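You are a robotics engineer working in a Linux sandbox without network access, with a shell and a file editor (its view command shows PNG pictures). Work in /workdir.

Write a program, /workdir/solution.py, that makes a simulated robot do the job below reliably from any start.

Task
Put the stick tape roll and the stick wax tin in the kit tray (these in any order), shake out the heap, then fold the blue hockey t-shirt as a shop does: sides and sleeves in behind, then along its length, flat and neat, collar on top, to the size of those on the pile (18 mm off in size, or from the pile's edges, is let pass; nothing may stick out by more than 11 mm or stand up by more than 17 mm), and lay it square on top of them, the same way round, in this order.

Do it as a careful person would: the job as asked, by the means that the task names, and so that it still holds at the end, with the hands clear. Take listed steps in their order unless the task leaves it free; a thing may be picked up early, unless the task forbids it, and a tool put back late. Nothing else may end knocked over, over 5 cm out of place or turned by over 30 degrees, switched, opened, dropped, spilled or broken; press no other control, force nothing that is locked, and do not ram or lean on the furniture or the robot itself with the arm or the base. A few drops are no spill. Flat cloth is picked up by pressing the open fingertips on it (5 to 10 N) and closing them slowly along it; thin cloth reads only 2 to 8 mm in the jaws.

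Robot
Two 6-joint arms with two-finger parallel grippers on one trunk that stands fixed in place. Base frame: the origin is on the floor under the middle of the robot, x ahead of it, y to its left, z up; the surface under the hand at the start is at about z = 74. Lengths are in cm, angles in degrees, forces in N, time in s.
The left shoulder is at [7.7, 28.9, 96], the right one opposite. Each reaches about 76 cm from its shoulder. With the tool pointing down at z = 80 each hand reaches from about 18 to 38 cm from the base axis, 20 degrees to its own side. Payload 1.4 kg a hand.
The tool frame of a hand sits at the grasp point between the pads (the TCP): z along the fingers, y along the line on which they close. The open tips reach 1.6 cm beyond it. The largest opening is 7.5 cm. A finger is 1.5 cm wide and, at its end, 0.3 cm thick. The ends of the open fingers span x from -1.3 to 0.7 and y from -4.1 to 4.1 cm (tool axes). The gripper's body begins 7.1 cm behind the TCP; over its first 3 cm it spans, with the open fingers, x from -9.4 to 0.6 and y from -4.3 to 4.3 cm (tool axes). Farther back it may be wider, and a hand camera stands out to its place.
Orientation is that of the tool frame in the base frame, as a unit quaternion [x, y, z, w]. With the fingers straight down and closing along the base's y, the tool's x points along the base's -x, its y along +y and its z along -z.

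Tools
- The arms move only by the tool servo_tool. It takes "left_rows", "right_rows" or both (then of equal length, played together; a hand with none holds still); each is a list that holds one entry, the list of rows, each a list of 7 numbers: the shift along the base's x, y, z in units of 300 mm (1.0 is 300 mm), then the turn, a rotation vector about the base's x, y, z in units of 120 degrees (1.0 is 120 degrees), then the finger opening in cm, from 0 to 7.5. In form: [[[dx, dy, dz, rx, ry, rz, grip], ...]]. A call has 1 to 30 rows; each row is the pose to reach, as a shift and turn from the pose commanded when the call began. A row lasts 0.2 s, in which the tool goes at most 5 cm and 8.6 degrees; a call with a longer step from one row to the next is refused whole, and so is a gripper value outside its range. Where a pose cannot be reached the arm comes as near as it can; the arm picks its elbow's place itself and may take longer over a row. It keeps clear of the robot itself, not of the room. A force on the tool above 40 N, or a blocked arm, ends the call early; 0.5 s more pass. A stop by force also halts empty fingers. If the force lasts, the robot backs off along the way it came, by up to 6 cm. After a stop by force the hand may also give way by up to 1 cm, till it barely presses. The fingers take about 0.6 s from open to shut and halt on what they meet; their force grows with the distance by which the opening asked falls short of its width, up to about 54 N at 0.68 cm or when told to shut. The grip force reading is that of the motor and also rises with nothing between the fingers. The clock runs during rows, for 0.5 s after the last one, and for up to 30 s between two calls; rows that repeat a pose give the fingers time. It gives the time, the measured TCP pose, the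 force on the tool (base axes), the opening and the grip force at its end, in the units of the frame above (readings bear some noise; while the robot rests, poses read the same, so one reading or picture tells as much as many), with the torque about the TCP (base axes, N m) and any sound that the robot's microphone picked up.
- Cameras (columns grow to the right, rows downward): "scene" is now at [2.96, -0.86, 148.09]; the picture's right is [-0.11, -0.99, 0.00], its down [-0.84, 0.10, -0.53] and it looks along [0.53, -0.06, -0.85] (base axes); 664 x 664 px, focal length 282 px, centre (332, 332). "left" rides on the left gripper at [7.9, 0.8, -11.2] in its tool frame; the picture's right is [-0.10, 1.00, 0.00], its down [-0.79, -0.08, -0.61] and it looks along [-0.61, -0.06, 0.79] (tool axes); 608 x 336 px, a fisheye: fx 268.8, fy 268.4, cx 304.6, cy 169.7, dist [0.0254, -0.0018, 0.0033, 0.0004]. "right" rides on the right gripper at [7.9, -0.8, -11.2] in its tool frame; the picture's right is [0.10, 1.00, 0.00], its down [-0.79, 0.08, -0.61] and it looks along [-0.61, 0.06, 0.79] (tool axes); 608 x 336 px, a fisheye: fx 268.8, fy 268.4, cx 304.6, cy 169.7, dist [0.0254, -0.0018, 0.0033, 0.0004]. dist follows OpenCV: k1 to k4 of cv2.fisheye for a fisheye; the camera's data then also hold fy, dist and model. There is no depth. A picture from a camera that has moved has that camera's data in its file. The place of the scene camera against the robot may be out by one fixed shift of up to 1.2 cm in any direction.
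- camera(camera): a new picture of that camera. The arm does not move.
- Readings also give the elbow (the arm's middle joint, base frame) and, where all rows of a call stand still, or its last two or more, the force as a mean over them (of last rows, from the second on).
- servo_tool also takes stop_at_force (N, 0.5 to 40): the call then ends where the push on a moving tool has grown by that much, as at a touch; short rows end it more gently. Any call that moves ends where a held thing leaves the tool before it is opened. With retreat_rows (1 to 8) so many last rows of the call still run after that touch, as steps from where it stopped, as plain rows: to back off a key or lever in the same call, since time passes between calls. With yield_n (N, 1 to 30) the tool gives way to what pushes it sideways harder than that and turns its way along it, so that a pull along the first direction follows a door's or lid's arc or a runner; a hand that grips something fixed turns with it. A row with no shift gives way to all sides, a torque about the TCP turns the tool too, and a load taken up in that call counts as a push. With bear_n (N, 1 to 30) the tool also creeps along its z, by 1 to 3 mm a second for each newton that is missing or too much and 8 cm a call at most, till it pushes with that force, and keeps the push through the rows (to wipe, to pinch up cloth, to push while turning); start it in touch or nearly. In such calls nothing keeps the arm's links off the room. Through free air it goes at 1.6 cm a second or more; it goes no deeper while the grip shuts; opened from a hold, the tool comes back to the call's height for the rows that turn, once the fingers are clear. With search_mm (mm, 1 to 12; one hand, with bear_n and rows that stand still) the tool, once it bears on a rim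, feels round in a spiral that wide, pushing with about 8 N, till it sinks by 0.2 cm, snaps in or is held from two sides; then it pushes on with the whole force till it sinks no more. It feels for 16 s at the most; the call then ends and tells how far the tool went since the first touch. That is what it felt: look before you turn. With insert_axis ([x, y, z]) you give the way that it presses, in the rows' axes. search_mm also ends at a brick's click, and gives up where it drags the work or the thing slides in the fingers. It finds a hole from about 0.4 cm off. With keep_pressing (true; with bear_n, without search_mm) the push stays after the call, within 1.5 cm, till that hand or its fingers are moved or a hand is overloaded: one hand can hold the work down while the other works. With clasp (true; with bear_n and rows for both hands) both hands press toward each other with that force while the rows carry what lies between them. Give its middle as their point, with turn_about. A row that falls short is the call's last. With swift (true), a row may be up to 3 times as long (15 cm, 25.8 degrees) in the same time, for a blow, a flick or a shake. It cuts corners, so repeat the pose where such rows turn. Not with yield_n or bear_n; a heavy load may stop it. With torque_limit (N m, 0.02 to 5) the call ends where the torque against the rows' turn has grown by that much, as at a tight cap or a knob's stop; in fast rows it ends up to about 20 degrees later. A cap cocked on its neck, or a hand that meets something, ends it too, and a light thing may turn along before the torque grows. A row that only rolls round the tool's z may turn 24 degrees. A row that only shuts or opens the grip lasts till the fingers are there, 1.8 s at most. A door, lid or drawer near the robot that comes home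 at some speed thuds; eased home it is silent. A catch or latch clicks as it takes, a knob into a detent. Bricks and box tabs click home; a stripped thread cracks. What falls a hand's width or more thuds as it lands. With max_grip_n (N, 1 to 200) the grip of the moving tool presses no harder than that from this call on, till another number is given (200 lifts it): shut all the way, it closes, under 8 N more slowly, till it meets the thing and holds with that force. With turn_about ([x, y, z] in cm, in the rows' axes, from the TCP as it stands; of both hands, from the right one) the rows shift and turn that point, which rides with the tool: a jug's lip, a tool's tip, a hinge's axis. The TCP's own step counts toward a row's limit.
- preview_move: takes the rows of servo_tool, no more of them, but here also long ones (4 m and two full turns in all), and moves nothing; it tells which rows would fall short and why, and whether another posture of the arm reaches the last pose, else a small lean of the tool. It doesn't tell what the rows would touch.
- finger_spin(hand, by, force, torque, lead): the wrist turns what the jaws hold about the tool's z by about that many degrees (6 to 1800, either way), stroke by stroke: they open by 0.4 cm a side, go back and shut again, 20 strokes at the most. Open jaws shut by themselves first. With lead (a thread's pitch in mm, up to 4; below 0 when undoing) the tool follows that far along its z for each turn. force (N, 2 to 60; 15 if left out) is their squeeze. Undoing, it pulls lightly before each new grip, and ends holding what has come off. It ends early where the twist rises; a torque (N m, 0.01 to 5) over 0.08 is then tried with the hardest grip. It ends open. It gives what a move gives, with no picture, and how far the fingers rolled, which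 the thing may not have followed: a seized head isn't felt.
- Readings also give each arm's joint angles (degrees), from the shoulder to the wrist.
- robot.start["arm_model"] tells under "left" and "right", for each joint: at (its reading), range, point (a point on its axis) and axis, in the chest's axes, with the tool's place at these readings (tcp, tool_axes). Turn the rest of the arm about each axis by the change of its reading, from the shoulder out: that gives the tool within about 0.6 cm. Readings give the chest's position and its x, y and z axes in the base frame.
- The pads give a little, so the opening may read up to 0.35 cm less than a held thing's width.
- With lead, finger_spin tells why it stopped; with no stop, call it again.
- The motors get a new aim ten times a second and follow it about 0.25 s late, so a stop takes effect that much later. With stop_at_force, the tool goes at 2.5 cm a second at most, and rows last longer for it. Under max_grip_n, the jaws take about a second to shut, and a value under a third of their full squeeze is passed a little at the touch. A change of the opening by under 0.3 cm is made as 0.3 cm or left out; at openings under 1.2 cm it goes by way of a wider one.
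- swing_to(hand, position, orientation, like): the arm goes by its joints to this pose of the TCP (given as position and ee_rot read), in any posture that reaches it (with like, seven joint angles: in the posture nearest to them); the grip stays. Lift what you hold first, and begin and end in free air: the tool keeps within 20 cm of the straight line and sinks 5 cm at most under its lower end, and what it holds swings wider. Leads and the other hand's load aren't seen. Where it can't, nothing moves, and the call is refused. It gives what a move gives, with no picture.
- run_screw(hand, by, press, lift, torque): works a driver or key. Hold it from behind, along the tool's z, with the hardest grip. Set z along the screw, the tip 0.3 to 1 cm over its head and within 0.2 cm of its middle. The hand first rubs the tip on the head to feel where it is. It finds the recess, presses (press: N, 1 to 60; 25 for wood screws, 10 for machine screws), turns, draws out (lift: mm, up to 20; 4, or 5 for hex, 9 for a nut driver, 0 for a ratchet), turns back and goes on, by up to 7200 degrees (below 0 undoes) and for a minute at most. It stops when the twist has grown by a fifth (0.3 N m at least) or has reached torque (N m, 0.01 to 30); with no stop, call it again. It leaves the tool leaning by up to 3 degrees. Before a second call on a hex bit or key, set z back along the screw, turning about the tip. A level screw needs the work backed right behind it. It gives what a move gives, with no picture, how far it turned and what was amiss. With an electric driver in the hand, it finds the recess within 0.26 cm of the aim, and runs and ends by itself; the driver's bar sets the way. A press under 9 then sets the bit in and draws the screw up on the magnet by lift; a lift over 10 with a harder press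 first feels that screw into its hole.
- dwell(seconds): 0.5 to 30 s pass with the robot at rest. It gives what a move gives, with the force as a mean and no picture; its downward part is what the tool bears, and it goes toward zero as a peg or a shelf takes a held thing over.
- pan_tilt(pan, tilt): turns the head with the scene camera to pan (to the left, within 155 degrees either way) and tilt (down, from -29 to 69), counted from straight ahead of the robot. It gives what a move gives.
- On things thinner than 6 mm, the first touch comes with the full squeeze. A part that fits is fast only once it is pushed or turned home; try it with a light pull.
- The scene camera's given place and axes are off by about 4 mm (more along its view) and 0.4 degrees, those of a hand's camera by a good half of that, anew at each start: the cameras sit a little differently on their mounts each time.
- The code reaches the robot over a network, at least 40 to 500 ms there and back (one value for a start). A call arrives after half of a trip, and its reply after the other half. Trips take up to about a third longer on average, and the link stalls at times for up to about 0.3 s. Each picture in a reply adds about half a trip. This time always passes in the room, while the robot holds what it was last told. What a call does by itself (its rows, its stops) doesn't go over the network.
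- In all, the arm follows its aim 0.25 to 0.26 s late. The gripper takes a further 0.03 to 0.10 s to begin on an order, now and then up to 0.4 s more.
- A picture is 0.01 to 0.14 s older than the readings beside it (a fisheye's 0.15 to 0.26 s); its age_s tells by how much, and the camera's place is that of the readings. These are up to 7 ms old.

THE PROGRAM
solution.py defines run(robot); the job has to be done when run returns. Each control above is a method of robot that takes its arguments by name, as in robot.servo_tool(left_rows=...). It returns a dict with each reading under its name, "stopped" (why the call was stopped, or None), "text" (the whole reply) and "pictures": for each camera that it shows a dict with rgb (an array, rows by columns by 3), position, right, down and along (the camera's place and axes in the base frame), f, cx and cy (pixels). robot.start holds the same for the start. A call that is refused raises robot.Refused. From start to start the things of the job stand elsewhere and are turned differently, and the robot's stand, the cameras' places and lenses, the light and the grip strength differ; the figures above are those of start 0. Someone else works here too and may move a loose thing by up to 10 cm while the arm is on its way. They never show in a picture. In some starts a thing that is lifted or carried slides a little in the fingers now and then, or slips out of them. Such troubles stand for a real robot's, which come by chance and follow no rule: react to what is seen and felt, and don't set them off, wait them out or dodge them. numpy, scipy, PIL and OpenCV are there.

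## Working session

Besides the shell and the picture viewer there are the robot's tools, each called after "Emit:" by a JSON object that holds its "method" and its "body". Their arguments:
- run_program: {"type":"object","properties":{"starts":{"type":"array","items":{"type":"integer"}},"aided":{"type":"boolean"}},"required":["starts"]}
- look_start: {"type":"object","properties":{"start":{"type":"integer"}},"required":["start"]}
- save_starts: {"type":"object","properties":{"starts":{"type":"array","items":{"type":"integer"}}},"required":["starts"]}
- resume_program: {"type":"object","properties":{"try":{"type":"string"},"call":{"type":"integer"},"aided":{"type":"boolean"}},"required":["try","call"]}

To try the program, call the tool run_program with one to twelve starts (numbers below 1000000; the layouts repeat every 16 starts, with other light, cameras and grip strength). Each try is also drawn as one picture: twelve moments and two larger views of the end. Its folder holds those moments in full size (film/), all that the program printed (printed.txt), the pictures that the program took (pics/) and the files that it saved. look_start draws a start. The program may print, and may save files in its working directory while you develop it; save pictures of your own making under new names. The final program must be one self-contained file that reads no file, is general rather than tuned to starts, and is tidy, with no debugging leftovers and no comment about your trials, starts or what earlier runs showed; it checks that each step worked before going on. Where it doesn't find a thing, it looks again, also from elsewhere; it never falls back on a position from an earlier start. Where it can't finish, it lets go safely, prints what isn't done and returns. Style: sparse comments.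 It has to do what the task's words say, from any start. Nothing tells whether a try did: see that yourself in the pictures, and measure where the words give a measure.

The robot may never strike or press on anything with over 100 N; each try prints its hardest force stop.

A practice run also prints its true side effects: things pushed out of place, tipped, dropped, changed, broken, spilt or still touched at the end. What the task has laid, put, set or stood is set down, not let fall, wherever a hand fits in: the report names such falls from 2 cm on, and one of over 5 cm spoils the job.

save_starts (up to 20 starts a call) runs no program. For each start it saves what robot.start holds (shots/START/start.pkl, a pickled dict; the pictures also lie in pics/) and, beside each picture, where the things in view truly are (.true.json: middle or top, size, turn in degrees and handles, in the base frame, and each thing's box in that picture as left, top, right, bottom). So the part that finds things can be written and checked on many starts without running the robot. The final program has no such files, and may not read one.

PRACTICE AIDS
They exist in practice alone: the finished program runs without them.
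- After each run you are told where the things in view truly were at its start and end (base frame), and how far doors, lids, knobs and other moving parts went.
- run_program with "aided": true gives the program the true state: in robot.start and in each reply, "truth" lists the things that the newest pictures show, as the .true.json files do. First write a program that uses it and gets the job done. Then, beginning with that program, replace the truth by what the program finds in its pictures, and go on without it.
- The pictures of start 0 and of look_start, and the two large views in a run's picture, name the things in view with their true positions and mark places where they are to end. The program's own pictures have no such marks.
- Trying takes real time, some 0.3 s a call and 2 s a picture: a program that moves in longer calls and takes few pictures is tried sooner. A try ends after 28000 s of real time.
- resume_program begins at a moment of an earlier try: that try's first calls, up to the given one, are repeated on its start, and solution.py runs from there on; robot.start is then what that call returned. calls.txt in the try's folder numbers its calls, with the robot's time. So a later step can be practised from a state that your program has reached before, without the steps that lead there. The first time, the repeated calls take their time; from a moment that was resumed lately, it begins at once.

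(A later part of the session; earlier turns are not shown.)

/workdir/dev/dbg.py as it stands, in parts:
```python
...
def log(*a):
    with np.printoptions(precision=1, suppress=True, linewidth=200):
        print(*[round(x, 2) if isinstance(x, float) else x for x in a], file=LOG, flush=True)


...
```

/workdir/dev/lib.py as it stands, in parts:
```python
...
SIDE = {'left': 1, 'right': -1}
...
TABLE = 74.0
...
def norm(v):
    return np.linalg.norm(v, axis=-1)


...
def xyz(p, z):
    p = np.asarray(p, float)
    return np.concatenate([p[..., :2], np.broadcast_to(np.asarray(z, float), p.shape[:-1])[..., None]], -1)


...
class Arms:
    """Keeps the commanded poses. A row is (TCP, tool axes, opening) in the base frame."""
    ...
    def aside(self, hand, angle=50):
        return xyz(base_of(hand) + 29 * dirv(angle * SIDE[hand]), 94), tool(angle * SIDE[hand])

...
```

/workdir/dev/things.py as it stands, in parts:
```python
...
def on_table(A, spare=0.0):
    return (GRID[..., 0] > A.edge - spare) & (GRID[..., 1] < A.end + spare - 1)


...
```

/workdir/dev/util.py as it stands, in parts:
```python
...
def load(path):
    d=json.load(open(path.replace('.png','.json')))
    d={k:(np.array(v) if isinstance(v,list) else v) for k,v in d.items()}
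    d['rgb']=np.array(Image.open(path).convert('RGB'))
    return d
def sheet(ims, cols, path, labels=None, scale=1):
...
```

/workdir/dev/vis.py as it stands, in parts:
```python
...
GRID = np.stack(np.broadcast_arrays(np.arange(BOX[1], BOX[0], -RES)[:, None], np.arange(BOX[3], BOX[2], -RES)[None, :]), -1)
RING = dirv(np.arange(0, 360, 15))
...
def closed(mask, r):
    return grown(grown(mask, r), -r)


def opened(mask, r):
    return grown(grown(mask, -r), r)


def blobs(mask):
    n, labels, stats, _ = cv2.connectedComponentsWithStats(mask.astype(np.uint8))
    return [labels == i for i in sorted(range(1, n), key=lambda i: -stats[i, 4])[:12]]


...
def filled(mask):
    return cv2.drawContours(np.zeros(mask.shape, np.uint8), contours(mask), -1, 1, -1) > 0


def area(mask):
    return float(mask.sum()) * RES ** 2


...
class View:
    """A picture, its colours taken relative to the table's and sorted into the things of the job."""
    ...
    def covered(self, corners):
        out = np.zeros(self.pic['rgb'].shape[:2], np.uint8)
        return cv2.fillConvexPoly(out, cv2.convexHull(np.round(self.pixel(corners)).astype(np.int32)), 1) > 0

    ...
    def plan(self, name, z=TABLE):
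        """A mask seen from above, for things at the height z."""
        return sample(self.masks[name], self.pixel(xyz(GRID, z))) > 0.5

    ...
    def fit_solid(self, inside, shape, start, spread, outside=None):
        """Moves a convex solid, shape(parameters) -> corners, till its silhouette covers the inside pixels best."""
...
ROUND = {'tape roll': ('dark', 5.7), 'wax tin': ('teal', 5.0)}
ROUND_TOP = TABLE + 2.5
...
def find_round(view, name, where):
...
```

```bash
cd /workdir; sed -n 1,16p runs/029_start60/log.txt | cut -c1-220; echo; sed -n 1,16p runs/029_start49/log.txt | cut -c1-220; grep -h -E '^  seen' runs/029*/log.txt | awk '{print}' | cut -c1-80 | head -0; for d in runs/029_start* runs/028_start*; do echo $d $(grep -E '^  seen' $d/log.txt | sed 's/ miss.*//; s/  seen //' | head -8 | tr '\n' ' '); done; cat dev/v2.py
```

```text
WALL 1798375857.79
edge 23.0 60.0 {'real': 4700, 'relay': 1, 'least': 3, 'ways': [(42, 0, True), (0, 0, True), (0, 35, False), (-25, 0, False), (42, 0, False)], 'smooth': False, 'nohome': 0}
things [48.9 12.8] {} {'tape roll': array([33.4, 25.8]), 'wax tin': array([34.4, 12.1])}
tape roll left [33.4 25.8] [3.5 0. ] take [ 0.1 -0.  -1. ] put [ 0.1 -0.  -1. ]
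TROUBLE the tape roll is not where it was
things [48.9 12.8] {} {'tape roll': array([37.7, 29.2]), 'wax tin': array([34.3, 12.1])}
wax tin left [34.3 12.1] [3.5 0. ] take [ 0.1 -0.  -1. ] put [ 0.1 -0.  -1. ]
  seen [-0.2 -0.9] miss [ 0.  -1.1 -2.7]
  seen [-0.3 -1. ] miss [-0.2 -0.1  0. ]
gripped  t=36.9 real=58 left tip [34.  11.2 74.7] cmd [34.  11.1 74.5] F [-1.6, 1.4, 1.4] w 4.78 gf 31.4 
  tray [48.9 12.8] 3.0 (array([49.1, 12.9]), np.float64(4.0))
put      t=42.9 real=71 left tip [50.8 12.5 75.4] cmd [51.  12.3 75.1] F [-3.0, 1.1, 0.1] w 4.78 gf 31.3 
things [48.9 12.7] {'wax tin': array([51.3, 13.1])} {'tape roll': array([37.7, 29.2])}
tape roll left [37.7 29.2] [-4.  0.] take [ 0.  0. -1.] put [ 0.  0. -1.]
  seen [-0.1 -0.8] miss [ 0.3  0.2 -2.6]
  seen [-0.1 -0.6] miss [-0.1  0.2 -0.1]

WALL 1798375858.54
edge 23.25 50.0 {'real': 4700, 'relay': 1, 'least': 3, 'ways': [(0, 0, True), (0, 35, False), (-25, 0, False), (42, 0, True), (42, 0, False)], 'smooth': False, 'nohome': 0}
things [61.1 10.8] {} {'tape roll': array([41. , 16.6]), 'wax tin': array([39.6,  4.4])}
tape roll left [41.  16.6] [3.5 0. ] take [ 0.5 -0.2 -0.9] put [ 0.5 -0.1 -0.9]
  seen [ 0.9 -0.9] miss [ 0.9 -1.1 -2.6]
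  seen [ 0.8 -1. ] miss [ 0.  -0.1  0.1]
gripped  t=23.2 real=36 left tip [42.2 15.4 75. ] cmd [42.1 15.3 75. ] F [-1.7, 1.7, 4.3] w 5.53 gf 34.1 
  tray [61.1 10.8] 27.5 (array([61.3, 11. ]), np.float64(28.5))
put      t=29.1 real=47 left tip [64.9 11.5 75.6] cmd [64.9 11.3 75.3] F [-0.2, 0.4, 1.8] w 5.53 gf 33.5 
things [61.  10.8] {'tape roll': array([63.5, 12.3])} {'wax tin': array([39.6,  4.4])}
wax tin left [39.6  4.4] [-4.  0.] take [ 0.3 -0.2 -0.9] put [ 0.3 -0.1 -0.9]
TROUBLE the wax tin is not where it was
things [61.  10.8] {'tape roll': array([63.5, 12.3])} {'wax tin': array([44. , 12.6])}
wax tin left [44.  12.6] [-4.  0.] take [ 0.3 -0.1 -0.9] put [ 0.3 -0.1 -0.9]
  seen [ 0.8 -0.8] miss [-0.1  0.  -2.6]
  seen [ 0.7 -0.8] miss [-0.2  0.1 -0.1]
runs/029_start23 [ 1.1 -0.1] [ 1. -0.3] [ 1. -0.3] [ 0.8 -0.6]
runs/029_start35 [1. 0.3] [1. 0.3] [0.8 0.5] [0.8 0.6] [ 1. -0.] [ 1.1 -0.2] [0.4 0.9] [0.4 0.7]
runs/029_start47 [ 1.1 -0.1] [ 1.1 -0.1] [1.4 0. ] [ 1.4 -0. ] [0.9 0.5] [1. 0.4] [ 0.5 -0.1] [ 0.6 -0.3]
runs/029_start48 [0.6 0.3] [0.6 0.4] [ 0.8 -0.3] [ 0.6 -0.5] [0.7 0.2] [0.7 0.2]
runs/029_start49 [ 0.9 -0.9] [ 0.8 -1. ] [ 0.8 -0.8] [ 0.7 -0.8] [ 0.6 -0.2] [ 0.5 -0.2]
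runs/029_start52 [-1. 0.9] [-1.2 0.8] [-1.1 0.9] [-1.2 0.8] [-1.2 0.9] [-1.2 0.9] [-1.2 1. ] [-1.3 0.8]
runs/029_start53 [ 2.5 -1.2] [ 2.6 -1.1] [ 2.4 -0.7] [ 2.3 -0.6] [ 2.3 -1.5] [ 2.1 -1.4] [ 2.1 -0.5] [ 2.5 -1.3]
runs/029_start54 [ 1.1 -1.3] [ 1.1 -1.4] [-0.2 -2.9] [-0.4 -2.8] [ 0.4 -1.8] [ 0.3 -1.7]
runs/029_start57 [ 0.3 -0.5] [ 0.3 -0.7] [ 0.5 -0.5] [ 0.6 -0.6]
runs/029_start60 [-0.2 -0.9] [-0.3 -1. ] [-0.1 -0.8] [-0.1 -0.6] [-0.3 -0.8] [-0.5 -0.9]
runs/029_start62 [-0.8 -0.9] [-0.7 -1.1] [-0.1 0.3] [0. 0.3] [-0.4 -0.3] [-0.3 -0.4]
runs/029_start66 [-0.8 0.7] [-0.9 0.8] [-0.7 0.1] [-0.9 0.1] [-0.8 0.4] [-0.9 0.3]
runs/028_start32 [-0.5 -0.4] [-0.7 -0.4] [-0.1 -0.1] [-0.1 0.1] [-0.2 -0.3] [-0.3 -0.4] [-0.1 0.2] [-0.2 0.3]
runs/028_start34 [1.5 1. ] [1.3 1.1] [1.4 0.4] [1.2 0.3] [1.7 0.5] [1.5 0.5]
runs/028_start36 [-0.7 0.5] [-0.7 0.4] [0.4 0.7] [0.3 0.6] [-0.2 0.8] [-0.2 0.7] [-0.9 0.6] [-0.7 0.4]
runs/028_start37 [ 0.1 -1.6] [ 0.3 -1.9] [ 0.4 -2.4] [ 0.3 -2.8] [ 0.3 -1.6] [ 0.1 -1.6] [ 0.3 -0.5] [ 0.2 -0.7]
runs/028_start38 [-1. 0.5] [-1.3 0.5] [-1.5 -0.5] [-1.7 -0.6] [-1.4 0.2] [-1.4 0.4] [-1.2 1.3] [-1.4 1.2]
runs/028_start40 [-0.5 -0.1] [-0.7 -0.1] [-0.3 -0.2] [-0.3 -0.3] [-0.8 -0.2] [-0.9 -0.3] [-0.7 -0.1] [-0.6 -0.4]
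runs/028_start42 [0.1 1.4] [0.2 1.4] [1.2 2. ] [1.3 1.9] [0.6 2.4] [0.6 2.1] [0.2 0.8] [0.4 0.6]
runs/028_start44 [-1.1 0.6] [-1.2 0.6] [-1.2 0.7] [-1.2 0.7] [-1.3 0.7] [-1.3 0.7] [-0.7 1.4] [-0.7 1.3]
runs/028_start45 [-0.2 -0.4] [-0.4 -0.7] [-0.1 -0.2] [-0.1 -0.3] [ 0.1 -0.2] [ 0.1 -0.3] [-0.8 0. ] [-0.5 -0.1]
runs/028_start46 [-1.1 -0.3] [-1.1 -0.4] [-0.4 1.2] [-0.4 1.3] [-0.9 0.5] [-0.8 0.5] [-1.2 -1.8] [-1. -1.8]
runs/028_start71 [-0.7 0.4] [-0.7 0.3] [-0.7 0. ] [-0.9 -0.1] [-1.1 -0.3] [-1.2 -0.4] [-1.1 0.1] [-1.1 0. ]
runs/028_start73 [1. 1.2] [0.9 1.2] [0.9 1.2] [0.9 1.1] [0.8 1.1] [0.9 1. ] [0.6 1.3] [0.6 1.3]
"""python3 dev/v2.py cols files..."""
import sys; sys.path.insert(0,'/workdir/dev')
from util import *
import os
fs=[g for f in sys.argv[2:] for g in sorted(glob.glob(f if f.endswith('png') else 'runs/'+f.split(':')[0]+'/pics/'+f.split(':')[1]+'*.png'))]
k=float(os.environ.get('K',0.8))
sheet([cv2.resize(load(f)['rgb'][:270,50:560],None,fx=k,fy=k,interpolation=cv2.INTER_AREA if k<1 else cv2.INTER_CUBIC) for f in fs],int(sys.argv[1]),'/workdir/v/b.png',[f.split('start')[1].split('/')[0]+' '+f.split('/')[-1][:-4] for f in fs])
```

```bash
cd /workdir; cat > /tmp/a.py <<'E'
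import os,re,glob
os.environ['MODS']='lib vis things moves fold heap tow dbg'
exec(open('/workdir/dev/all.py').read())
p=load('/workdir/runs/029_start52/pics/012_scene.png')
class A: edge=24.5; end=59.75
arms={h:Arms.aside(None,h,50) for h in SIDE}
v=View(p,arms=arms)
print(v.white, find_round(v,'tape roll',on_table(A,-0.5)))
im=p['rgb'].copy(); im2=im.copy(); im2[v.masks['dark']]=(255,0,255); im2[~v.masks['seen']]//=2
sheet([im,im2],2,'/workdir/v/a.png',['',''])
name='tape roll'; where=on_table(A,-0.5)
colour, size = ROUND[name]; view=v
heights = (TABLE, ROUND_TOP)
mask = view.plan(colour, ROUND_TOP - 0.6) & where
def solid(q, extra=0.0):
    return np.concatenate([xyz(q + RING * (size / 2 + extra), z) for z in heights])
for m in blobs(opened(filled(closed(mask, 4)), 2)):
    inside = filled(closed(view.masks[colour] & view.covered(solid(GRID[m].mean(0), 3.0)), 3))
    q, cover = view.fit_solid(inside, solid, GRID[m].mean(0), (0.5, 0.5))
    around = inside[view.covered(solid(q, 2.0)) & ~view.covered(solid(q, 0.8))]
    print(GRID[m].mean(0), area(m) / (math.pi * size ** 2 / 4), q, cover, around.sum() / max(len(around), 1))
E
python3 /tmp/a.py
```

```text
[217.7 207.3 188.2] [46.1 32.1]
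[ 46.2 -76.3] 2.929352292057661 [ 46.2 -76.8] 0.6575976837475208 0.23255813953488372
[ 41.1 -55.2] 1.0629923869172448 [ 43.1 -57.2] 0.19283918536495817 0.11203319502074689
[45.5 31.7] 1.009107980207154 [46.1 32.1] 0.6006722361478715 0.0
```

View /workdir/v/a.png

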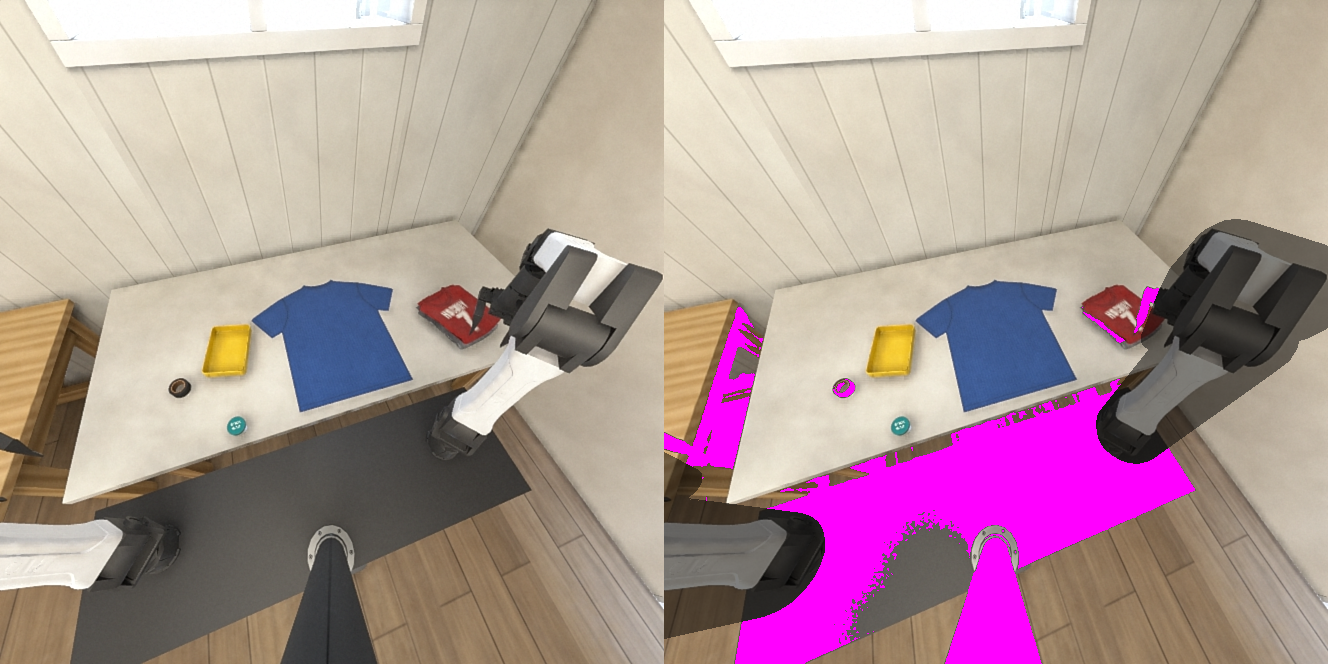

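```bash
cd /workdir; sed -n '/MARK spread 175/,$p' runs/029_start53/log.txt | grep -v -E '^(shut|closed|touch|laid|wait)|outline|miss \[.*along' | cut -c1-200; echo; sed -n '/MARK lay_again 76/,/MARK shake_out 82/p' runs/029_start49/log.txt | cut -c1-200 | head -12
```

```text
MARK spread 175
  seam -0.18
  seam -0.66
  seam 0.06
HELD left [43.3 14.6] 0.0 pitch 0.0
  seam 0.24
  seam -0.48
HELD right [ 44.6 -14.5] 0.0 pitch 18.0
  PTS hung t=305 hR(39.5,-22.6,82.1) hL(38.9,10.3,81.0) sL(46.5,14.4,111.2) sR(47.0,-19.1,113.5) nk(48.0,-2.1,121.4) top 125.7
  PTS above t=311 hR(24.5,-20.4,51.8) hL(27.1,12.3,52.5) sL(43.2,15.2,76.4) sR(41.0,-18.8,76.4) nk(45.7,-1.6,82.3) top 88.5
  PTS landed t=313 hR(24.0,-20.7,52.6) hL(27.7,12.3,52.1) sL(44.3,13.5,74.1) sR(43.8,-16.1,74.9) nk(49.2,-1.3,74.2) top 77.6
  PTS laid t=316 hR(27.1,-20.9,75.2) hL(27.7,12.7,73.4) sL(61.2,19.7,74.1) sR(61.9,-23.1,74.1) nk(72.8,-2.4,75.1) top 78.9
LAID (0, 0, True) [23.3 -4.2] -2.0 [ 7.4 -0.1] collar 4.51
  PTS hung t=322 hR(38.2,-21.7,83.6) hL(42.0,11.0,81.2) sL(47.6,14.0,112.4) sR(46.0,-19.9,115.4) nk(48.5,-2.4,121.6) top 127.3
  PTS landed t=328 hR(27.0,-20.0,38.8) hL(27.6,13.2,38.2) sL(27.5,19.8,71.6) sR(27.7,-20.2,70.8) nk(36.0,-1.4,74.2) top 79.6
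  PTS laid t=332 hR(27.0,-20.5,75.3) hL(27.6,13.5,73.5) sL(61.4,19.6,74.1) sR(60.2,-21.6,74.1) nk(72.2,-2.0,74.4) top 78.7
LAID (0, 35, False) [23.3 -3.7] -2.25 [ 7.2 -0.2] collar 4.43
  PTS hung t=338 hR(39.6,-22.8,84.0) hL(43.6,10.5,81.3) sL(49.0,14.3,112.9) sR(48.9,-17.3,115.7) nk(47.4,-2.4,120.3) top 127.6
  PTS landed t=344 hR(25.5,-19.2,39.7) hL(28.9,14.4,40.2) sL(27.9,18.4,71.8) sR(27.9,-19.2,70.7) nk(35.8,-1.4,74.2) top 78.9
  PTS laid t=348 hR(27.1,-20.3,75.4) hL(27.4,13.6,74.3) sL(60.6,18.0,74.1) sR(60.0,-20.5,74.1) nk(72.0,-2.0,74.6) top 79.0
LAID (-25, 0, False) [23.5 -3.5] -2.75 [ 4.3 -0.5] collar 5.73
  PTS hopped t=350 hR(28.6,-20.4,75.4) hL(29.1,13.6,74.2) sL(62.2,17.8,74.1) sR(62.1,-20.4,74.1) nk(73.1,-2.1,74.5) top 78.8
  PTS sweep t=360 hR(26.9,-20.3,75.3) hL(35.9,12.6,74.2) sL(68.8,7.8,74.1) sR(63.8,-21.6,74.5) nk(70.6,-17.5,74.2) top 79.9
sweep    t=359.9 real=3200 right tip [ 65.5 -11.6  78. ] cmd [ 65.7 -11.6  77.3] F [-0.8, 0.2, 1.3] w 0.2 gf 55.2 
  PTS swept t=366 hR(26.9,-20.3,75.3) hL(35.9,12.6,74.2) sL(68.8,7.8,74.1) sR(63.6,-22.0,74.4) nk(70.6,-17.5,74.2) top 78.2
SWEPT right [array([44.2, 14.8]), array([ 39.9, -17.1])]
TROUBLE the cloth is out of reach 
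  PTS look t=367 hR(26.9,-20.3,75.3) hL(35.9,12.6,74.2) sL(68.8,7.8,74.1) sR(63.6,-22.0,74.4) nk(70.6,-17.5,74.2) top 78.2
YOKE [ 46.2 -39.5] 86.75 1.72 0.69
FIT 0 [23.7 -2.7] -4.0 3.19
BODY [24.7 -4.2] -1.0 1.11 sleeves [-2.2 -0.1] hem 28.2 collar 6.5
MARK lay_again 227
TAUT 58.7 False 0.28 0.22
  PTS taut t=409 hR(46.2,0.2,97.9) hL(51.0,25.6,118.6) sL(46.3,7.3,86.0) sR(51.5,-29.5,120.3) nk(48.8,-18.5,95.1) top 121.2
  PTS across t=415 hR(43.0,0.8,74.1) hL(33.5,26.7,77.8) sL(63.0,4.6,74.1) sR(33.8,-30.1,76.6) nk(51.4,-20.3,74.2) top 78.9
ACROSS misfit 0.68 print 0.0 held [  0.   15.8  40.3 -23.1] [([31.0, 27.0], -3.0), ([63.0, 6.0], 13.3), ([30.0, -32.0], -3.0), ([50.0, 2.0], -4.9)] hands [31.2 26.3] [ 30.3 -28.8]
CHOICE left [62.5  5.5] back
DONE False
tray at (array([66.9, 33.3]), np.float64(2.0)) [{'name': 'tray', 'top': [67.6, 33.3, 74.4], 'size': [12.4, 17.4], 'yaw': -89.0}]
TRAY [66.9 33.3] 2.0 to [66.3  4. ] -31.0 grip [61.6 26.9] 2.0 [58.4  1.5] -31.0 pitch 30 cost 34.82
  seen [1.7 0.8] miss [ 0.7  1.4 -3.3]
  seen [1.5 0.6] miss [-0.1 -0.4  0. ]
   ! stopped in row 4 (left hand): the force on the tool changed by as much as was asked; the commanded pose now lies on the row's line, as far along as the tool got []
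TROUBLE a finger came down on the tray
tray at (array([67. , 33.3]), np.float64(1.0)) [{'name': 'tray', 'top': [67.7, 33.3, 74.4], 'size': [12.4, 17.4], 'yaw': -89.0}]
TRAY [67.  33.3] 1.0 to [66.3  4. ] -31.0 grip [61.6 27. ] 1.0 [58.4  1.5] -31.0 pitch 30 cost 34.51
  seen [1.7 0.4] miss [ 0.3  0.3 -3. ]
  seen [1.6 0.5] miss [-0.1  0.1 -0.1]
   ! stopped in row 4 (left hand): the force on the tool changed by as much as was asked; the commanded pose now lies on the row's line, as far along as the tool got []
TROUBLE a finger came down on the tray
tray at (array([67.2, 33.3]), np.float64(2.5)) [{'name': 'tray', 'top': [68.0, 33.4, 74.4], 'size': [12.4, 17.4], 'yaw': -89.0}]
TRAY [67.2 33.3] 2.5 to [66.3  4. ] -31.0 grip [62.  26.9] 2.5 [58.4  1.5] -31.0 pitch 30 cost 34.97
  seen [1.7 0.6] miss [ 0.1  0.5 -2.8]
  seen [1.6 0.6] miss [-0.   0.1 -0. ]
   ! stopped in row 4 (left hand): the force on the tool changed by as much as was asked; the commanded pose now lies on the row's line, as far along as the tool got []
TROUBLE a finger came down on the tray
tray at (array([67.6, 33.4]), np.float64(1.5)) [{'name': 'tray', 'top': [68.3, 33.4, 74.4], 'size': [12.4, 17.4], 'yaw': -89.0}]
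TRAY [67.6 33.4] 1.5 to [66.3  4. ] -31.0 grip [62.3 27. ] 1.5 [58.4  1.5] -31.0 pitch 30 cost 34.64
  seen [1.7 0.4] miss [ 0.4  0.2 -3. ]
  seen [1.7 0.5] miss [-0.   0.1 -0. ]
   ! stopped in row 4 (left hand): the force on the tool changed by as much as was asked; the commanded pose now lies on the row's line, as far along as the tool got []
TROUBLE a finger came down on the tray
tray at (array([68.9, 33.6]), np.float64(2.5)) [{'name': 'tray', 'top': [69.6, 33.7, 74.4], 'size': [12.4, 17.4], 'yaw': -88.0}]
things [69.  33.6] {'tape roll': array([71.3, 34.2]), 'wax tin': array([65.6, 31.5])} {}

MARK lay_again 76
TROUBLE the cloth is out of reach 
  PTS look t=90 hR(26.3,-47.3,74.2) hL(26.5,-10.8,74.3) sL(65.2,-1.9,74.3) sR(64.9,-56.7,74.3) nk(74.8,-29.4,74.2) top 74.7
FIT 0 [ 25.8 -28.4] -1.0 0.35
MARK lay_again 78
TROUBLE the cloth is out of reach 
  PTS look t=91 hR(26.3,-47.3,74.2) hL(26.5,-10.8,74.3) sL(65.2,-1.9,74.3) sR(64.9,-56.7,74.3) nk(74.8,-29.4,74.2) top 74.7
FIT 0 [ 25.8 -28.4] -1.0 0.35
MARK lay_again 80
TROUBLE the cloth is out of reach 
  PTS look t=92 hR(26.3,-47.3,74.2) hL(26.5,-10.8,74.3) sL(65.2,-1.9,74.3) sR(64.9,-56.7,74.3) nk(74.8,-29.4,74.2) top 74.7
MARK shake_out 82
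```

```bash
cd /workdir; fs=""; for s in 52 66 60 49 48 53 62; do for f in $(ls runs/029_start$s/tags/*_swept_scene.png); do n=$(ls runs/029_start$s/tags/*_look_scene.png | awk -v f=$f '$0>f' | head -1); fs="$fs $f ${n:-$f}"; done; done; RES=0.24 BOX="(16,82,-34,30)" python3 dev/show.py 6 $fs
```

```text
(no output)
```

View /workdir/v/a.png

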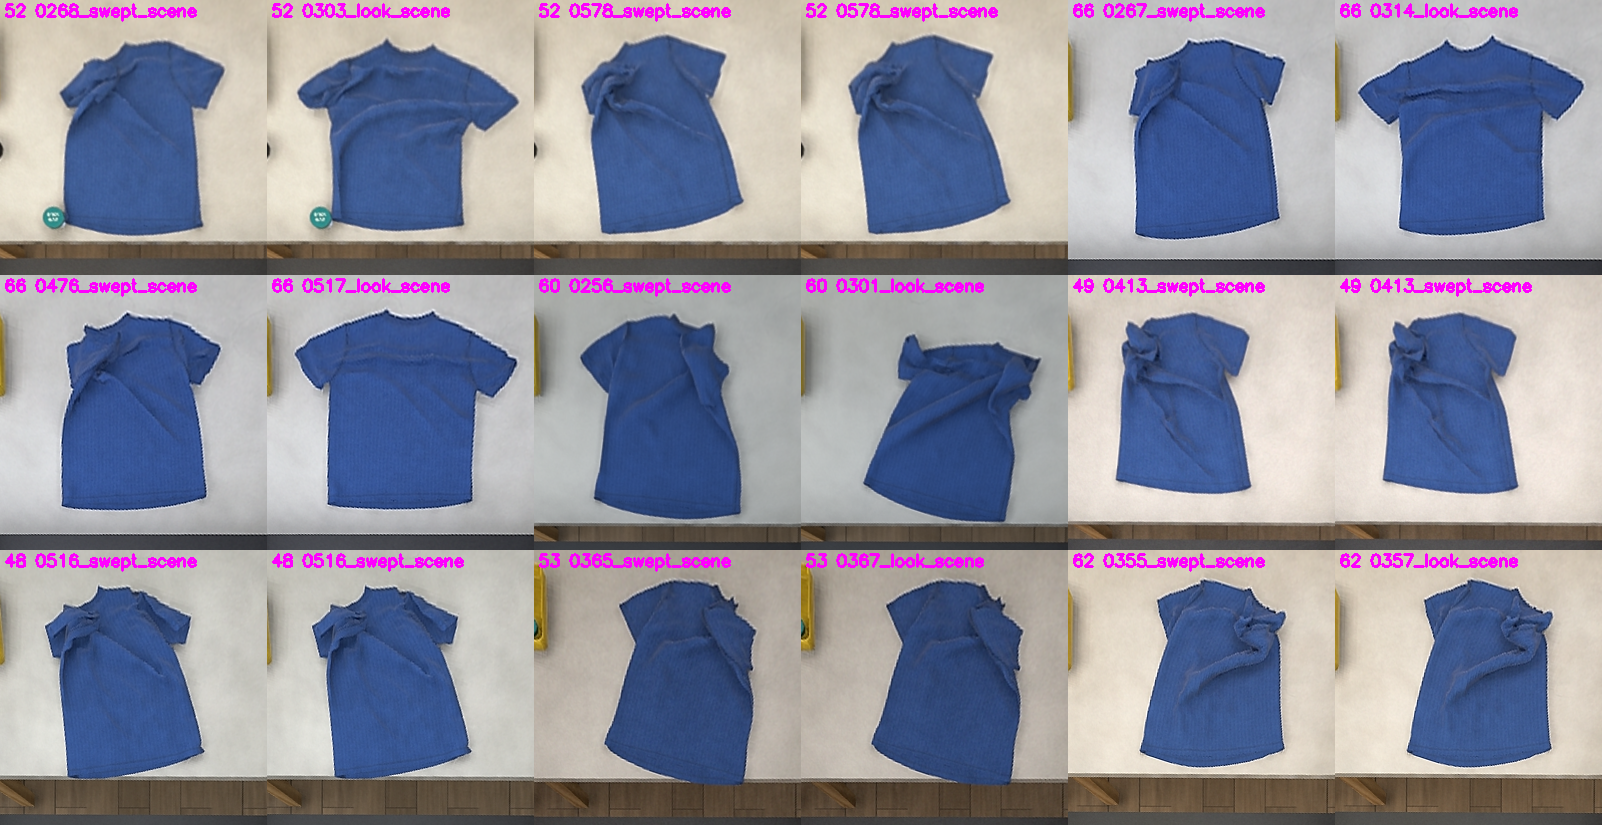

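```bash
cd /workdir; cat > /tmp/l.py <<'E'
import re,glob,numpy as np,collections
np.set_printoptions(precision=1,suppress=True)
R=collections.defaultdict(list)
for d in sorted(glob.glob('runs/029_start*')+glob.glob('runs/028_start*')):
    last=None
    for l in open(d+'/log.txt'):
        if l.startswith('  PTS laid'): last=np.array([[float(x) for x in m.split(',')] for m in re.findall(r'\(([^)]*)\)',l)])
        if l.startswith('HELD'): print('     ',l.strip())
        if l.startswith('LAID') and last is not None:
            hR,hL,sL,sR,nk=last
            key=re.match(r'LAID (\([^)]*\)|\d+)',l).group(1)
            sh=re.findall(r'\[([^]]*)\]',l)[-1]
            b=(sL[1]-nk[1],nk[1]-sR[1]); a=(nk[0]-sL[0],nk[0]-sR[0])
            print(d[5:],key.ljust(16),'b',np.array(b),'back',np.array(a),'z',np.array([sL[2],sR[2]])-74,'hemw %.1f len %.1f'%(np.linalg.norm((hL-hR)[:2]),nk[0]-(hL[0]+hR[0])/2),'shown',np.array([float(x) for x in sh.replace(',',' ').split()]))
            if max(b)<30 and min(b)>5: R[key].append(b)
for k,v in R.items(): print(k,len(v),np.mean(v),np.min(v,1))
E
python3 /tmp/l.py
```

```text
      HELD right [ 44.5 -14.9] 0.0
      HELD left [45.2 14.7] 0.0
028_start32 42               b [22.5 23.3] back [11.8  9.1] z [1.6 1.7] hemw 33.5 len 45.0 shown [3.1 9.4]
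      HELD left [44.4 15.2] -0.0
      HELD right [ 45.  -14.2] 0.0
028_start38 42               b [17.4 17.8] back [13.6 10.6] z [2.1 0.1] hemw 31.3 len 46.0 shown [4.7 1.4]
      HELD right [ 44.2 -14. ] -0.0
      HELD left [44.9 14.6] -0.0
028_start40 42               b [22.5 19.4] back [11.8 13.9] z [0.2 2.1] hemw 33.7 len 45.4 shown [7.  3.3]
      HELD right [ 44.6 -12.9] -0.0
      HELD left [45.1 15.2] 0.0
028_start42 42               b [17.4 17.3] back [14.2 12.6] z [2.  2.7] hemw 33.8 len 43.4 shown [0.5 6.6]
028_start42 70               b [15.  14.5] back [13.5 12.1] z [1.6 1.3] hemw 34.2 len 42.3 shown [-0.4  4.2]
      HELD left [44.1 13.8] 0.0
      HELD right [ 44.6 -14.1] 0.0
028_start42 42               b [15.1 18.2] back [10.3 13.5] z [0.1 0.7] hemw 32.6 len 45.1 shown [4.  0.3]
028_start42 70               b [17.6 16.5] back [10.1 13.5] z [0.1 0.1] hemw 31.8 len 45.2 shown [ 5.3 -1.1]
      HELD right [ 44.4 -14.2] 0.0
      HELD left [44.  14.5] -0.0
028_start46 42               b [19.9 13.8] back [12.4 10. ] z [2.1 1. ] hemw 31.6 len 43.3 shown [1.2 2.1]
028_start46 70               b [16.8 15. ] back [12.9 12.3] z [2.4 1.3] hemw 30.9 len 42.8 shown [-0.2  3.4]
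      HELD right [ 44.  -13.8] 0.0
      HELD left [44.4 13.9] 0.0
028_start46 42               b [20.4 15.3] back [14.2 13.7] z [1.6 0.7] hemw 29.1 len 44.9 shown [0.4 3.2]
028_start46 70               b [20.3 17.1] back [14.3 12.7] z [2.  0.9] hemw 29.5 len 44.9 shown [1.2 4.8]
      HELD right [ 43.6 -15.5] 0.0
      HELD left [44.  13.9] 0.0
028_start71 42               b [22.2 20.6] back [13.5 13.3] z [0.1 2.1] hemw 32.0 len 46.1 shown [4.9 5.4]
      HELD left [43.4 14.8] 0.0
      HELD right [ 44.8 -14.8] 0.0
028_start73 42               b [21.3 14.9] back [11.6 15.2] z [2.2 0.3] hemw 31.1 len 46.1 shown [6.9 0. ]
028_start73 70               b [17.4 14.1] back [12.3 13.4] z [2.3 0.3] hemw 32.7 len 44.7 shown [2.7 2.1]
      HELD left [43.6 15. ] 0.0
      HELD right [ 45.1 -15.5] 0.0
028_start73 42               b [22.8 12.5] back [ 9.3 12.7] z [1.9 1. ] hemw 34.2 len 46.2 shown [5.2 0.6]
028_start73 70               b [20.8 13. ] back [11.1 13.1] z [2.6 1.1] hemw 34.8 len 45.8 shown [4.1 1.9]
      HELD left [44.2 14.2] 0.0
      HELD right [ 44.2 -15.2] 0.0
      HELD right [ 44.2 -14.6] 0.0 pitch 0.0
      HELD left [45.2 14.4] -0.0 pitch 31.0
029_start48 (42, 0, True)    b [22.4 14. ] back [12.2 14.5] z [0.1 3.3] hemw 31.7 len 45.3 shown [5.3 4.5]
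029_start48 (0, 0, True)     b [21.7 17. ] back [12.5 13.8] z [0.1 2.6] hemw 33.2 len 45.7 shown [2.1 4.7]
029_start48 (0, 35, False)   b [21. 16.] back [12.9 14. ] z [0.1 2.1] hemw 33.5 len 46.2 shown [5.3 6.2]
      HELD right [ 45.3 -12.1] 0.0 pitch 0.0
      HELD left [45.2 13.9] 0.0 pitch 40.0
029_start48 (42, 0, True)    b [22.9 14.1] back [11.2 14.6] z [0.1 2.6] hemw 30.9 len 44.3 shown [2.3 5.5]
      HELD left [43.8 13.8] 0.0 pitch 0.0
      HELD right [ 44.7 -14.6] 0.0 pitch 18.0
029_start49 (0, 0, True)     b [17.9 22.1] back [2.3 7.8] z [0.1 0.3] hemw 35.4 len 42.9 shown [1.6 5.6]
029_start49 (0, 35, False)   b [19.7 17.4] back [ 4.3 11.3] z [0.1 0.1] hemw 35.7 len 43.1 shown [-0.9  1.3]
029_start49 (-25, 0, False)  b [19.8 16.1] back [4.4 9.7] z [0.1 0.1] hemw 35.6 len 42.8 shown [-1.9  1.2]
029_start49 (42, 0, True)    b [19.8 20.3] back [ 4.4 11.2] z [0.1 1. ] hemw 30.9 len 42.0 shown [1.1 7. ]
      HELD right [ 43.2 -15.5] 0.0 pitch 0.0
      HELD left [43.1 13.9] -0.0 pitch 37.0
029_start52 (42, 0, True)    b [19.6 20.6] back [14.7 10.1] z [1.6 0.1] hemw 29.3 len 45.0 shown [3.3 6.2]
029_start52 (0, 0, True)     b [16. 22.] back [13.7  9.7] z [2.7 0.4] hemw 29.4 len 44.5 shown [2.4 5.6]
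029_start52 (0, 35, False)   b [19.  23.2] back [12.7  8.2] z [1.5 0.5] hemw 30.2 len 44.3 shown [1.9 7.3]
      HELD right [ 44.  -14.8] 0.0 pitch 0.0
      HELD left [47.2 14.1] -1.48 pitch 32.86
029_start52 (42, 0, True)    b [21.1 22.7] back [13.5  9.2] z [1.4 0.1] hemw 28.9 len 45.0 shown [2.2 8.1]
      HELD left [43.3 14.6] 0.0 pitch 0.0
      HELD right [ 44.6 -14.5] 0.0 pitch 18.0
029_start53 (0, 0, True)     b [22.1 20.7] back [11.6 10.9] z [0.1 0.1] hemw 33.6 len 45.4 shown [ 7.4 -0.1]
029_start53 (0, 35, False)   b [21.6 19.6] back [10.8 12. ] z [0.1 0.1] hemw 34.0 len 44.9 shown [ 7.2 -0.2]
029_start53 (-25, 0, False)  b [20.  18.5] back [11.4 12. ] z [0.1 0.1] hemw 33.9 len 44.8 shown [ 4.3 -0.5]
      HELD right [ 44.5 -14.5] 0.0 pitch 0.0
      HELD left [44.6 14.6] 0.0 pitch 29.0
      HELD left [43.1 14.1] 0.0 pitch 0.0
      HELD right [ 45.2 -14.2] -0.0 pitch 31.0
029_start60 (42, 0, True)    b [19.2 17.7] back [13.8 15. ] z [2.5 1.3] hemw 32.2 len 45.1 shown [4.9 1.2]
029_start60 (0, 0, True)     b [22.1 20.5] back [10.1 11.7] z [1.  0.9] hemw 31.1 len 43.8 shown [5.8 4.1]
029_start60 (0, 35, False)   b [22.3 16.7] back [10.6 12.3] z [0.3 0.5] hemw 32.3 len 44.5 shown [4.9 1.2]
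      HELD right [ 43.8 -15. ] 0.0 pitch 0.0
      HELD left [45.9 14.6] -0.0 pitch 33.0
      HELD right [ 43.3 -14. ] 0.0 pitch 0.0
      HELD left [45.  14.3] 0.0 pitch 40.0
029_start62 (0, 35, False)   b [21.1 12.5] back [10.4 -0.5] z [0.1 2.5] hemw 33.6 len 42.4 shown [ 5.  -4.9]
029_start62 (-25, 0, False)  b [20.1 12.3] back [10.5 -1. ] z [0.1 2.1] hemw 33.5 len 42.1 shown [ 5.1 -4.9]
029_start62 (42, 0, True)    b [19.4 17.5] back [10.3 -0.9] z [0.4 1. ] hemw 33.2 len 42.1 shown [ 6.7 -2.8]
      HELD right [ 43.8 -14.9] -0.0 pitch 0.0
      HELD left [45.7 14.7] 0.0 pitch 33.0
029_start62 (0, 35, False)   b [20.3 20.7] back [12.  10.1] z [0.1 1.3] hemw 32.3 len 45.6 shown [2.8 0.7]
029_start62 (-25, 0, False)  b [19.8 20.9] back [11.9  9.2] z [0.1 2.1] hemw 32.1 len 45.0 shown [2.6 4.3]
      HELD right [ 43.8 -14.9] -0.0 pitch 0.0
      HELD left [45.8 13.8] -0.0 pitch 35.0
029_start66 (-25, 0, False)  b [22.  17.7] back [13.1 10. ] z [0.1 0.1] hemw 31.3 len 46.3 shown [6.1 3.3]
029_start66 (42, 0, True)    b [20.1 15.1] back [13.7 14.1] z [0.1 0.1] hemw 22.3 len 45.8 shown [5.9 4.1]
029_start66 (0, 0, True)     b [19.7 20.8] back [13.5 10.4] z [0.2 0.1] hemw 31.6 len 46.0 shown [3.5 5. ]
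      HELD right [ 43.8 -15.3] -0.0 pitch 0.0
      HELD left [46.  13.7] -0.0 pitch 37.0
029_start66 (-25, 0, False)  b [18.1 22.1] back [ 9.5 11.1] z [0.1 0.8] hemw 33.8 len 46.1 shown [1.8 3.7]
42 10 18.73 [22.5 17.4 19.4 17.3 15.1 13.8 15.3 20.6 14.9 12.5]
70 6 16.508333333333336 [14.5 16.5 15.  17.1 14.1 13. ]
(42, 0, True) 8 19.15625 [14.  14.1 19.8 19.6 21.1 17.7 17.5 15.1]
(0, 0, True) 6 20.216666666666665 [17.  17.9 16.  20.7 20.5 19.7]
(0, 35, False) 7 19.364285714285717 [16.  17.4 19.  19.6 16.7 12.5 20.3]
(-25, 0, False) 6 18.95 [16.1 18.5 12.3 19.8 17.7 18.1]
```

```bash
cd /workdir; fs=""; for s in 52 66 60 49 48 53; do fs="$fs $(ls runs/029_start$s/tags/*_laid_scene.png | head -3)"; done; RES=0.24 BOX="(16,82,-34,30)" python3 dev/show.py 6 $fs
```

```text
(no output)
```

View /workdir/v/a.png

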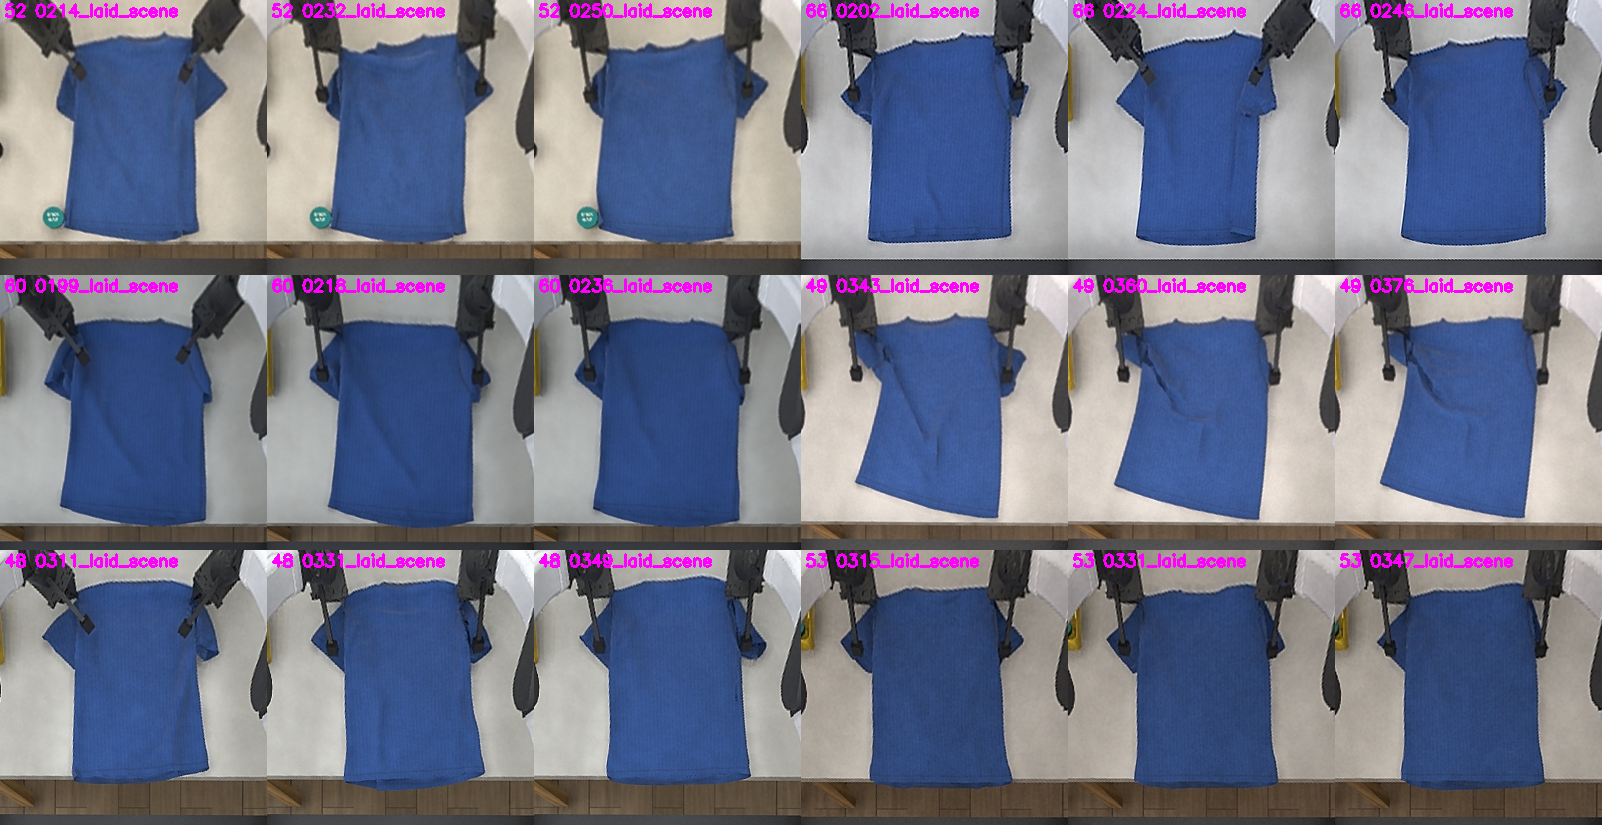

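```bash
cd /workdir; sed -n '/MARK tug_sleeves 186/,/MARK lay_again 204/p' runs/029_start48/log.txt | cut -c1-190; sed -n '/MARK tug_hem 168/,/MARK lay_again 188/p' runs/029_start66/log.txt | grep -E 'PTS|FIT|BODY|apart'| cut -c1-190;  sed -n '/MARK fold_first_side 257/,/MARK shake_out 285/p' runs/029_start52/log.txt | grep -v outline | cut -c1-190; pick(){ ls runs/029_start$1/tags/*_scene.png | awk -F/ -v a=$2 -v b=$3 '{t=substr($4,1,4)+0; if (t>=a && t<=b && $4 ~ /look|apart|held|drawn/) print}'; }; RES=0.24 BOX="(16,82,-34,30)" python3 dev/show.py 6 $(pick 48 350 410) $(pick 66 310 360)  $(pick 52 300 440) $(pick 66 510 600)
```

```text
MARK tug_sleeves 186
  outline left at [62.4 16.2] was [ 0.5 -0.8] now [0.7 0.5] misfit 0.14 pitch 29.0 yaw -28.2
  outline left at [62.4 16.2] was [0.8 0.4] now [0.4 0.6] misfit 0.15 pitch 29.0 yaw -28.2
touch    t=373.2 real=3274 left tip [63.6 16.8 74.7] cmd [63.6 16.8 74.7] F [-5.5, 1.8, 6.2] w 2.77 gf 0.1 
    miss [-0.7 -0.1] along, across [-0.6 -0.4]
shut     t=376.2 real=3298 left tip [64.2 16.5 74.7] cmd [64.2 16.5 74.7] F [-5.9, 1.0, 6.3] w 0.27 gf 53.9 
closed   t=376.2 real=3298 left tip [64.2 16.5 74.7] cmd [64.2 16.5 74.7] F [-5.9, 1.0, 6.3] w 0.27 gf 53.9 
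  outline right at [ 60.2 -23.3] was [0.  0.6] now [0.6 0.9] misfit 0.1 pitch 24.0 yaw 57.95
  outline right at [ 60.2 -23.3] was [0.5 0.8] now [0.3 0.3] misfit 0.09 pitch 24.0 yaw 57.95
touch    t=384.1 real=3379 right tip [ 61.  -23.   74.6] cmd [ 61.  -23.   74.6] F [-4.8, -1.4, 6.5] w 2.85 gf 0.2 
    miss [-0.4  0.1] along, across [-0.2  0.4]
shut     t=386.7 real=3402 right tip [ 60.8 -22.8  74.7] cmd [ 60.8 -22.9  74.7] F [1.8, -0.3, 10.5] w 0.38 gf 53.7 
closed   t=386.7 real=3402 right tip [ 60.8 -22.8  74.7] cmd [ 60.8 -22.9  74.7] F [1.8, -0.3, 10.5] w 0.38 gf 53.7 
  PTS apart t=392 hR(33.6,-23.8,75.5) hL(32.3,9.6,75.1) sL(63.1,19.6,74.5) sR(63.4,-25.0,76.1) nk(76.5,-4.0,74.6) top 76.9
apart    t=391.6 real=3455 left tip [63.9 19.7 75.4] cmd [64.5 19.8 76.3] F [-2.0, -1.0, -0.4] w 0.27 gf 54.5 
apart    t=391.6 real=3455 right tip [ 64.1 -28.5  75.2] cmd [ 64.6 -28.7  76.2] F [4.1, 1.6, -0.5] w 0.34 gf 53.8 
  PTS look t=398 hR(33.7,-23.9,75.4) hL(32.3,9.6,75.1) sL(63.6,20.2,74.1) sR(63.8,-24.6,76.1) nk(76.9,-4.0,74.2) top 76.6
FIT 0 [28.3 -8.4] 5.5 1.27
BODY [ 28.7 -11.5] 19.25 1.15 sleeves [1.7 8.7] hem 28.0 collar 2.5
MARK lay_again 204
  PTS apart t=342 hR(26.4,-18.5,75.4) hL(25.4,12.0,75.1) sL(59.3,23.8,74.1) sR(61.3,-28.0,74.8) nk(69.2,-1.5,74.2) top 76.5
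apart    t=342.4 real=2969 left tip [26.1 11.4 75.6] cmd [25.7 11.8 75.8] F [-1.4, -0.3, -0.2] w 0.22 gf 53.5 
apart    t=342.4 real=2969 right tip [ 27.7 -18.8  75.3] cmd [ 27.7 -19.1  75.6] F [1.7, 2.3, -1.1] w 0.21 gf 53.1 
  PTS look t=349 hR(26.3,-19.3,75.2) hL(24.7,12.7,74.2) sL(59.3,23.8,74.1) sR(61.3,-28.0,74.8) nk(69.2,-1.5,74.2) top 76.3
FIT 0 [23.9 -4. ] 2.0 1.25
BODY [25.  -4.6] 4.5 1.34 sleeves [ 8.5 10.2] hem 34.35 collar 4.15
MARK fold_first_side 257
place [20.8 -1.8] 6.0 ('right', 'left') 51.15 without the tray 51.15
  parts [0. 0.] 0.0 [ 0.1 -1.5] 2.0
touch    t=377.7 real=2934 right tip [23.6 15.6 76. ] cmd [23.7 15.7 76. ] F [-1.1, -3.8, 7.6] w 2.76 gf 0.0 
    miss [-0.2 -1.3] along, across [-0.1 -1.3]
touch    t=380.9 real=2954 right tip [24.9 14.4 74.8] cmd [25.  14.4 74.8] F [-2.5, -2.9, 8.2] w 2.76 gf 0.0 
    miss [-1.   0.1] along, across [-1. -0.]
shut     t=383.0 real=2969 right tip [25.1 14.6 74.8] cmd [25.2 14.6 74.8] F [-2.9, -1.9, 6.1] w 0.38 gf 52.6 
closed   t=383.0 real=2969 right tip [25.1 14.6 74.8] cmd [25.2 14.6 74.8] F [-2.9, -1.9, 6.1] w 0.38 gf 52.6 
touch    t=390.6 real=3042 left tip [55.2 21.5 74.1] cmd [55.3 21.5 74.1] F [-4.7, 0.1, 7.8] w 2.76 gf 0.1 
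    miss [-0.5 -0.1] along, across [-0.5  0. ]
shut     t=393.0 real=3064 left tip [55.5 21.3 74.1] cmd [55.5 21.4 74.1] F [2.4, -1.2, 9.4] w 0.29 gf 53.0 
closed   t=393.0 real=3064 left tip [55.5 21.3 74.1] cmd [55.5 21.4 74.1] F [2.4, -1.2, 9.4] w 0.29 gf 53.0 
  PTS drawn t=395 hR(21.0,-10.5,72.7) hL(24.8,12.3,80.9) sL(53.8,23.4,84.7) sR(56.2,-23.6,74.7) nk(65.7,3.1,74.2) top 86.0
  flap right held 7.41 14.62 aim 10.25 flap 4.1 wide -1.23 hem 5.8 tip [25.8  8.1 76.8] floor 0.61 pitch -2.2
  flap left held 38.5 23.86 aim 10.25 flap 10.3 wide 1.81 hem 5.8 tip [57.4  2.6 76.6] floor -0.12 pitch 27.12
  flap right held 7.41 14.62 aim 10.25 flap 3.1 wide -0.23 hem None tip [26.   9.4 76.5] floor 0.61 pitch -9.14
  flap left held 38.5 23.86 aim 10.25 flap 11.95 wide 0.16 hem None tip [58.2 -0.7 75.9] floor -0.12 pitch 28.33
  PTS held t=400 hR(21.1,-10.5,72.5) hL(24.1,9.7,75.2) sL(56.9,-0.2,75.7) sR(56.2,-23.6,74.7) nk(66.3,2.3,74.2) top 77.5
  PTS look t=407 hR(21.1,-10.5,72.5) hL(23.6,7.6,75.3) sL(56.5,-2.3,74.8) sR(56.2,-23.6,74.7) nk(66.3,2.3,74.2) top 77.1
OBLONG [27.5  0.8] -8.22 38.93 print 0.06 uneven False 
 [[-12.4 -12.  -11.7 -11.3 -11.  -10.7 -16.9 -19.3 -13.9]
 [ 10.9  11.3  11.6  12.4  13.1  13.8  14.5  15.3  16.2]] [[23.3 23.3 23.3 23.7 24.1 24.5 31.4 34.6 30.2]]
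FIT 1 [20.5  6.4] -3.0 0.48 [5.400000000000009, 6.6000000000000085]
FIT 0 [18.9 -5.3] 0.0 3.86
MARK shake_out 285
```

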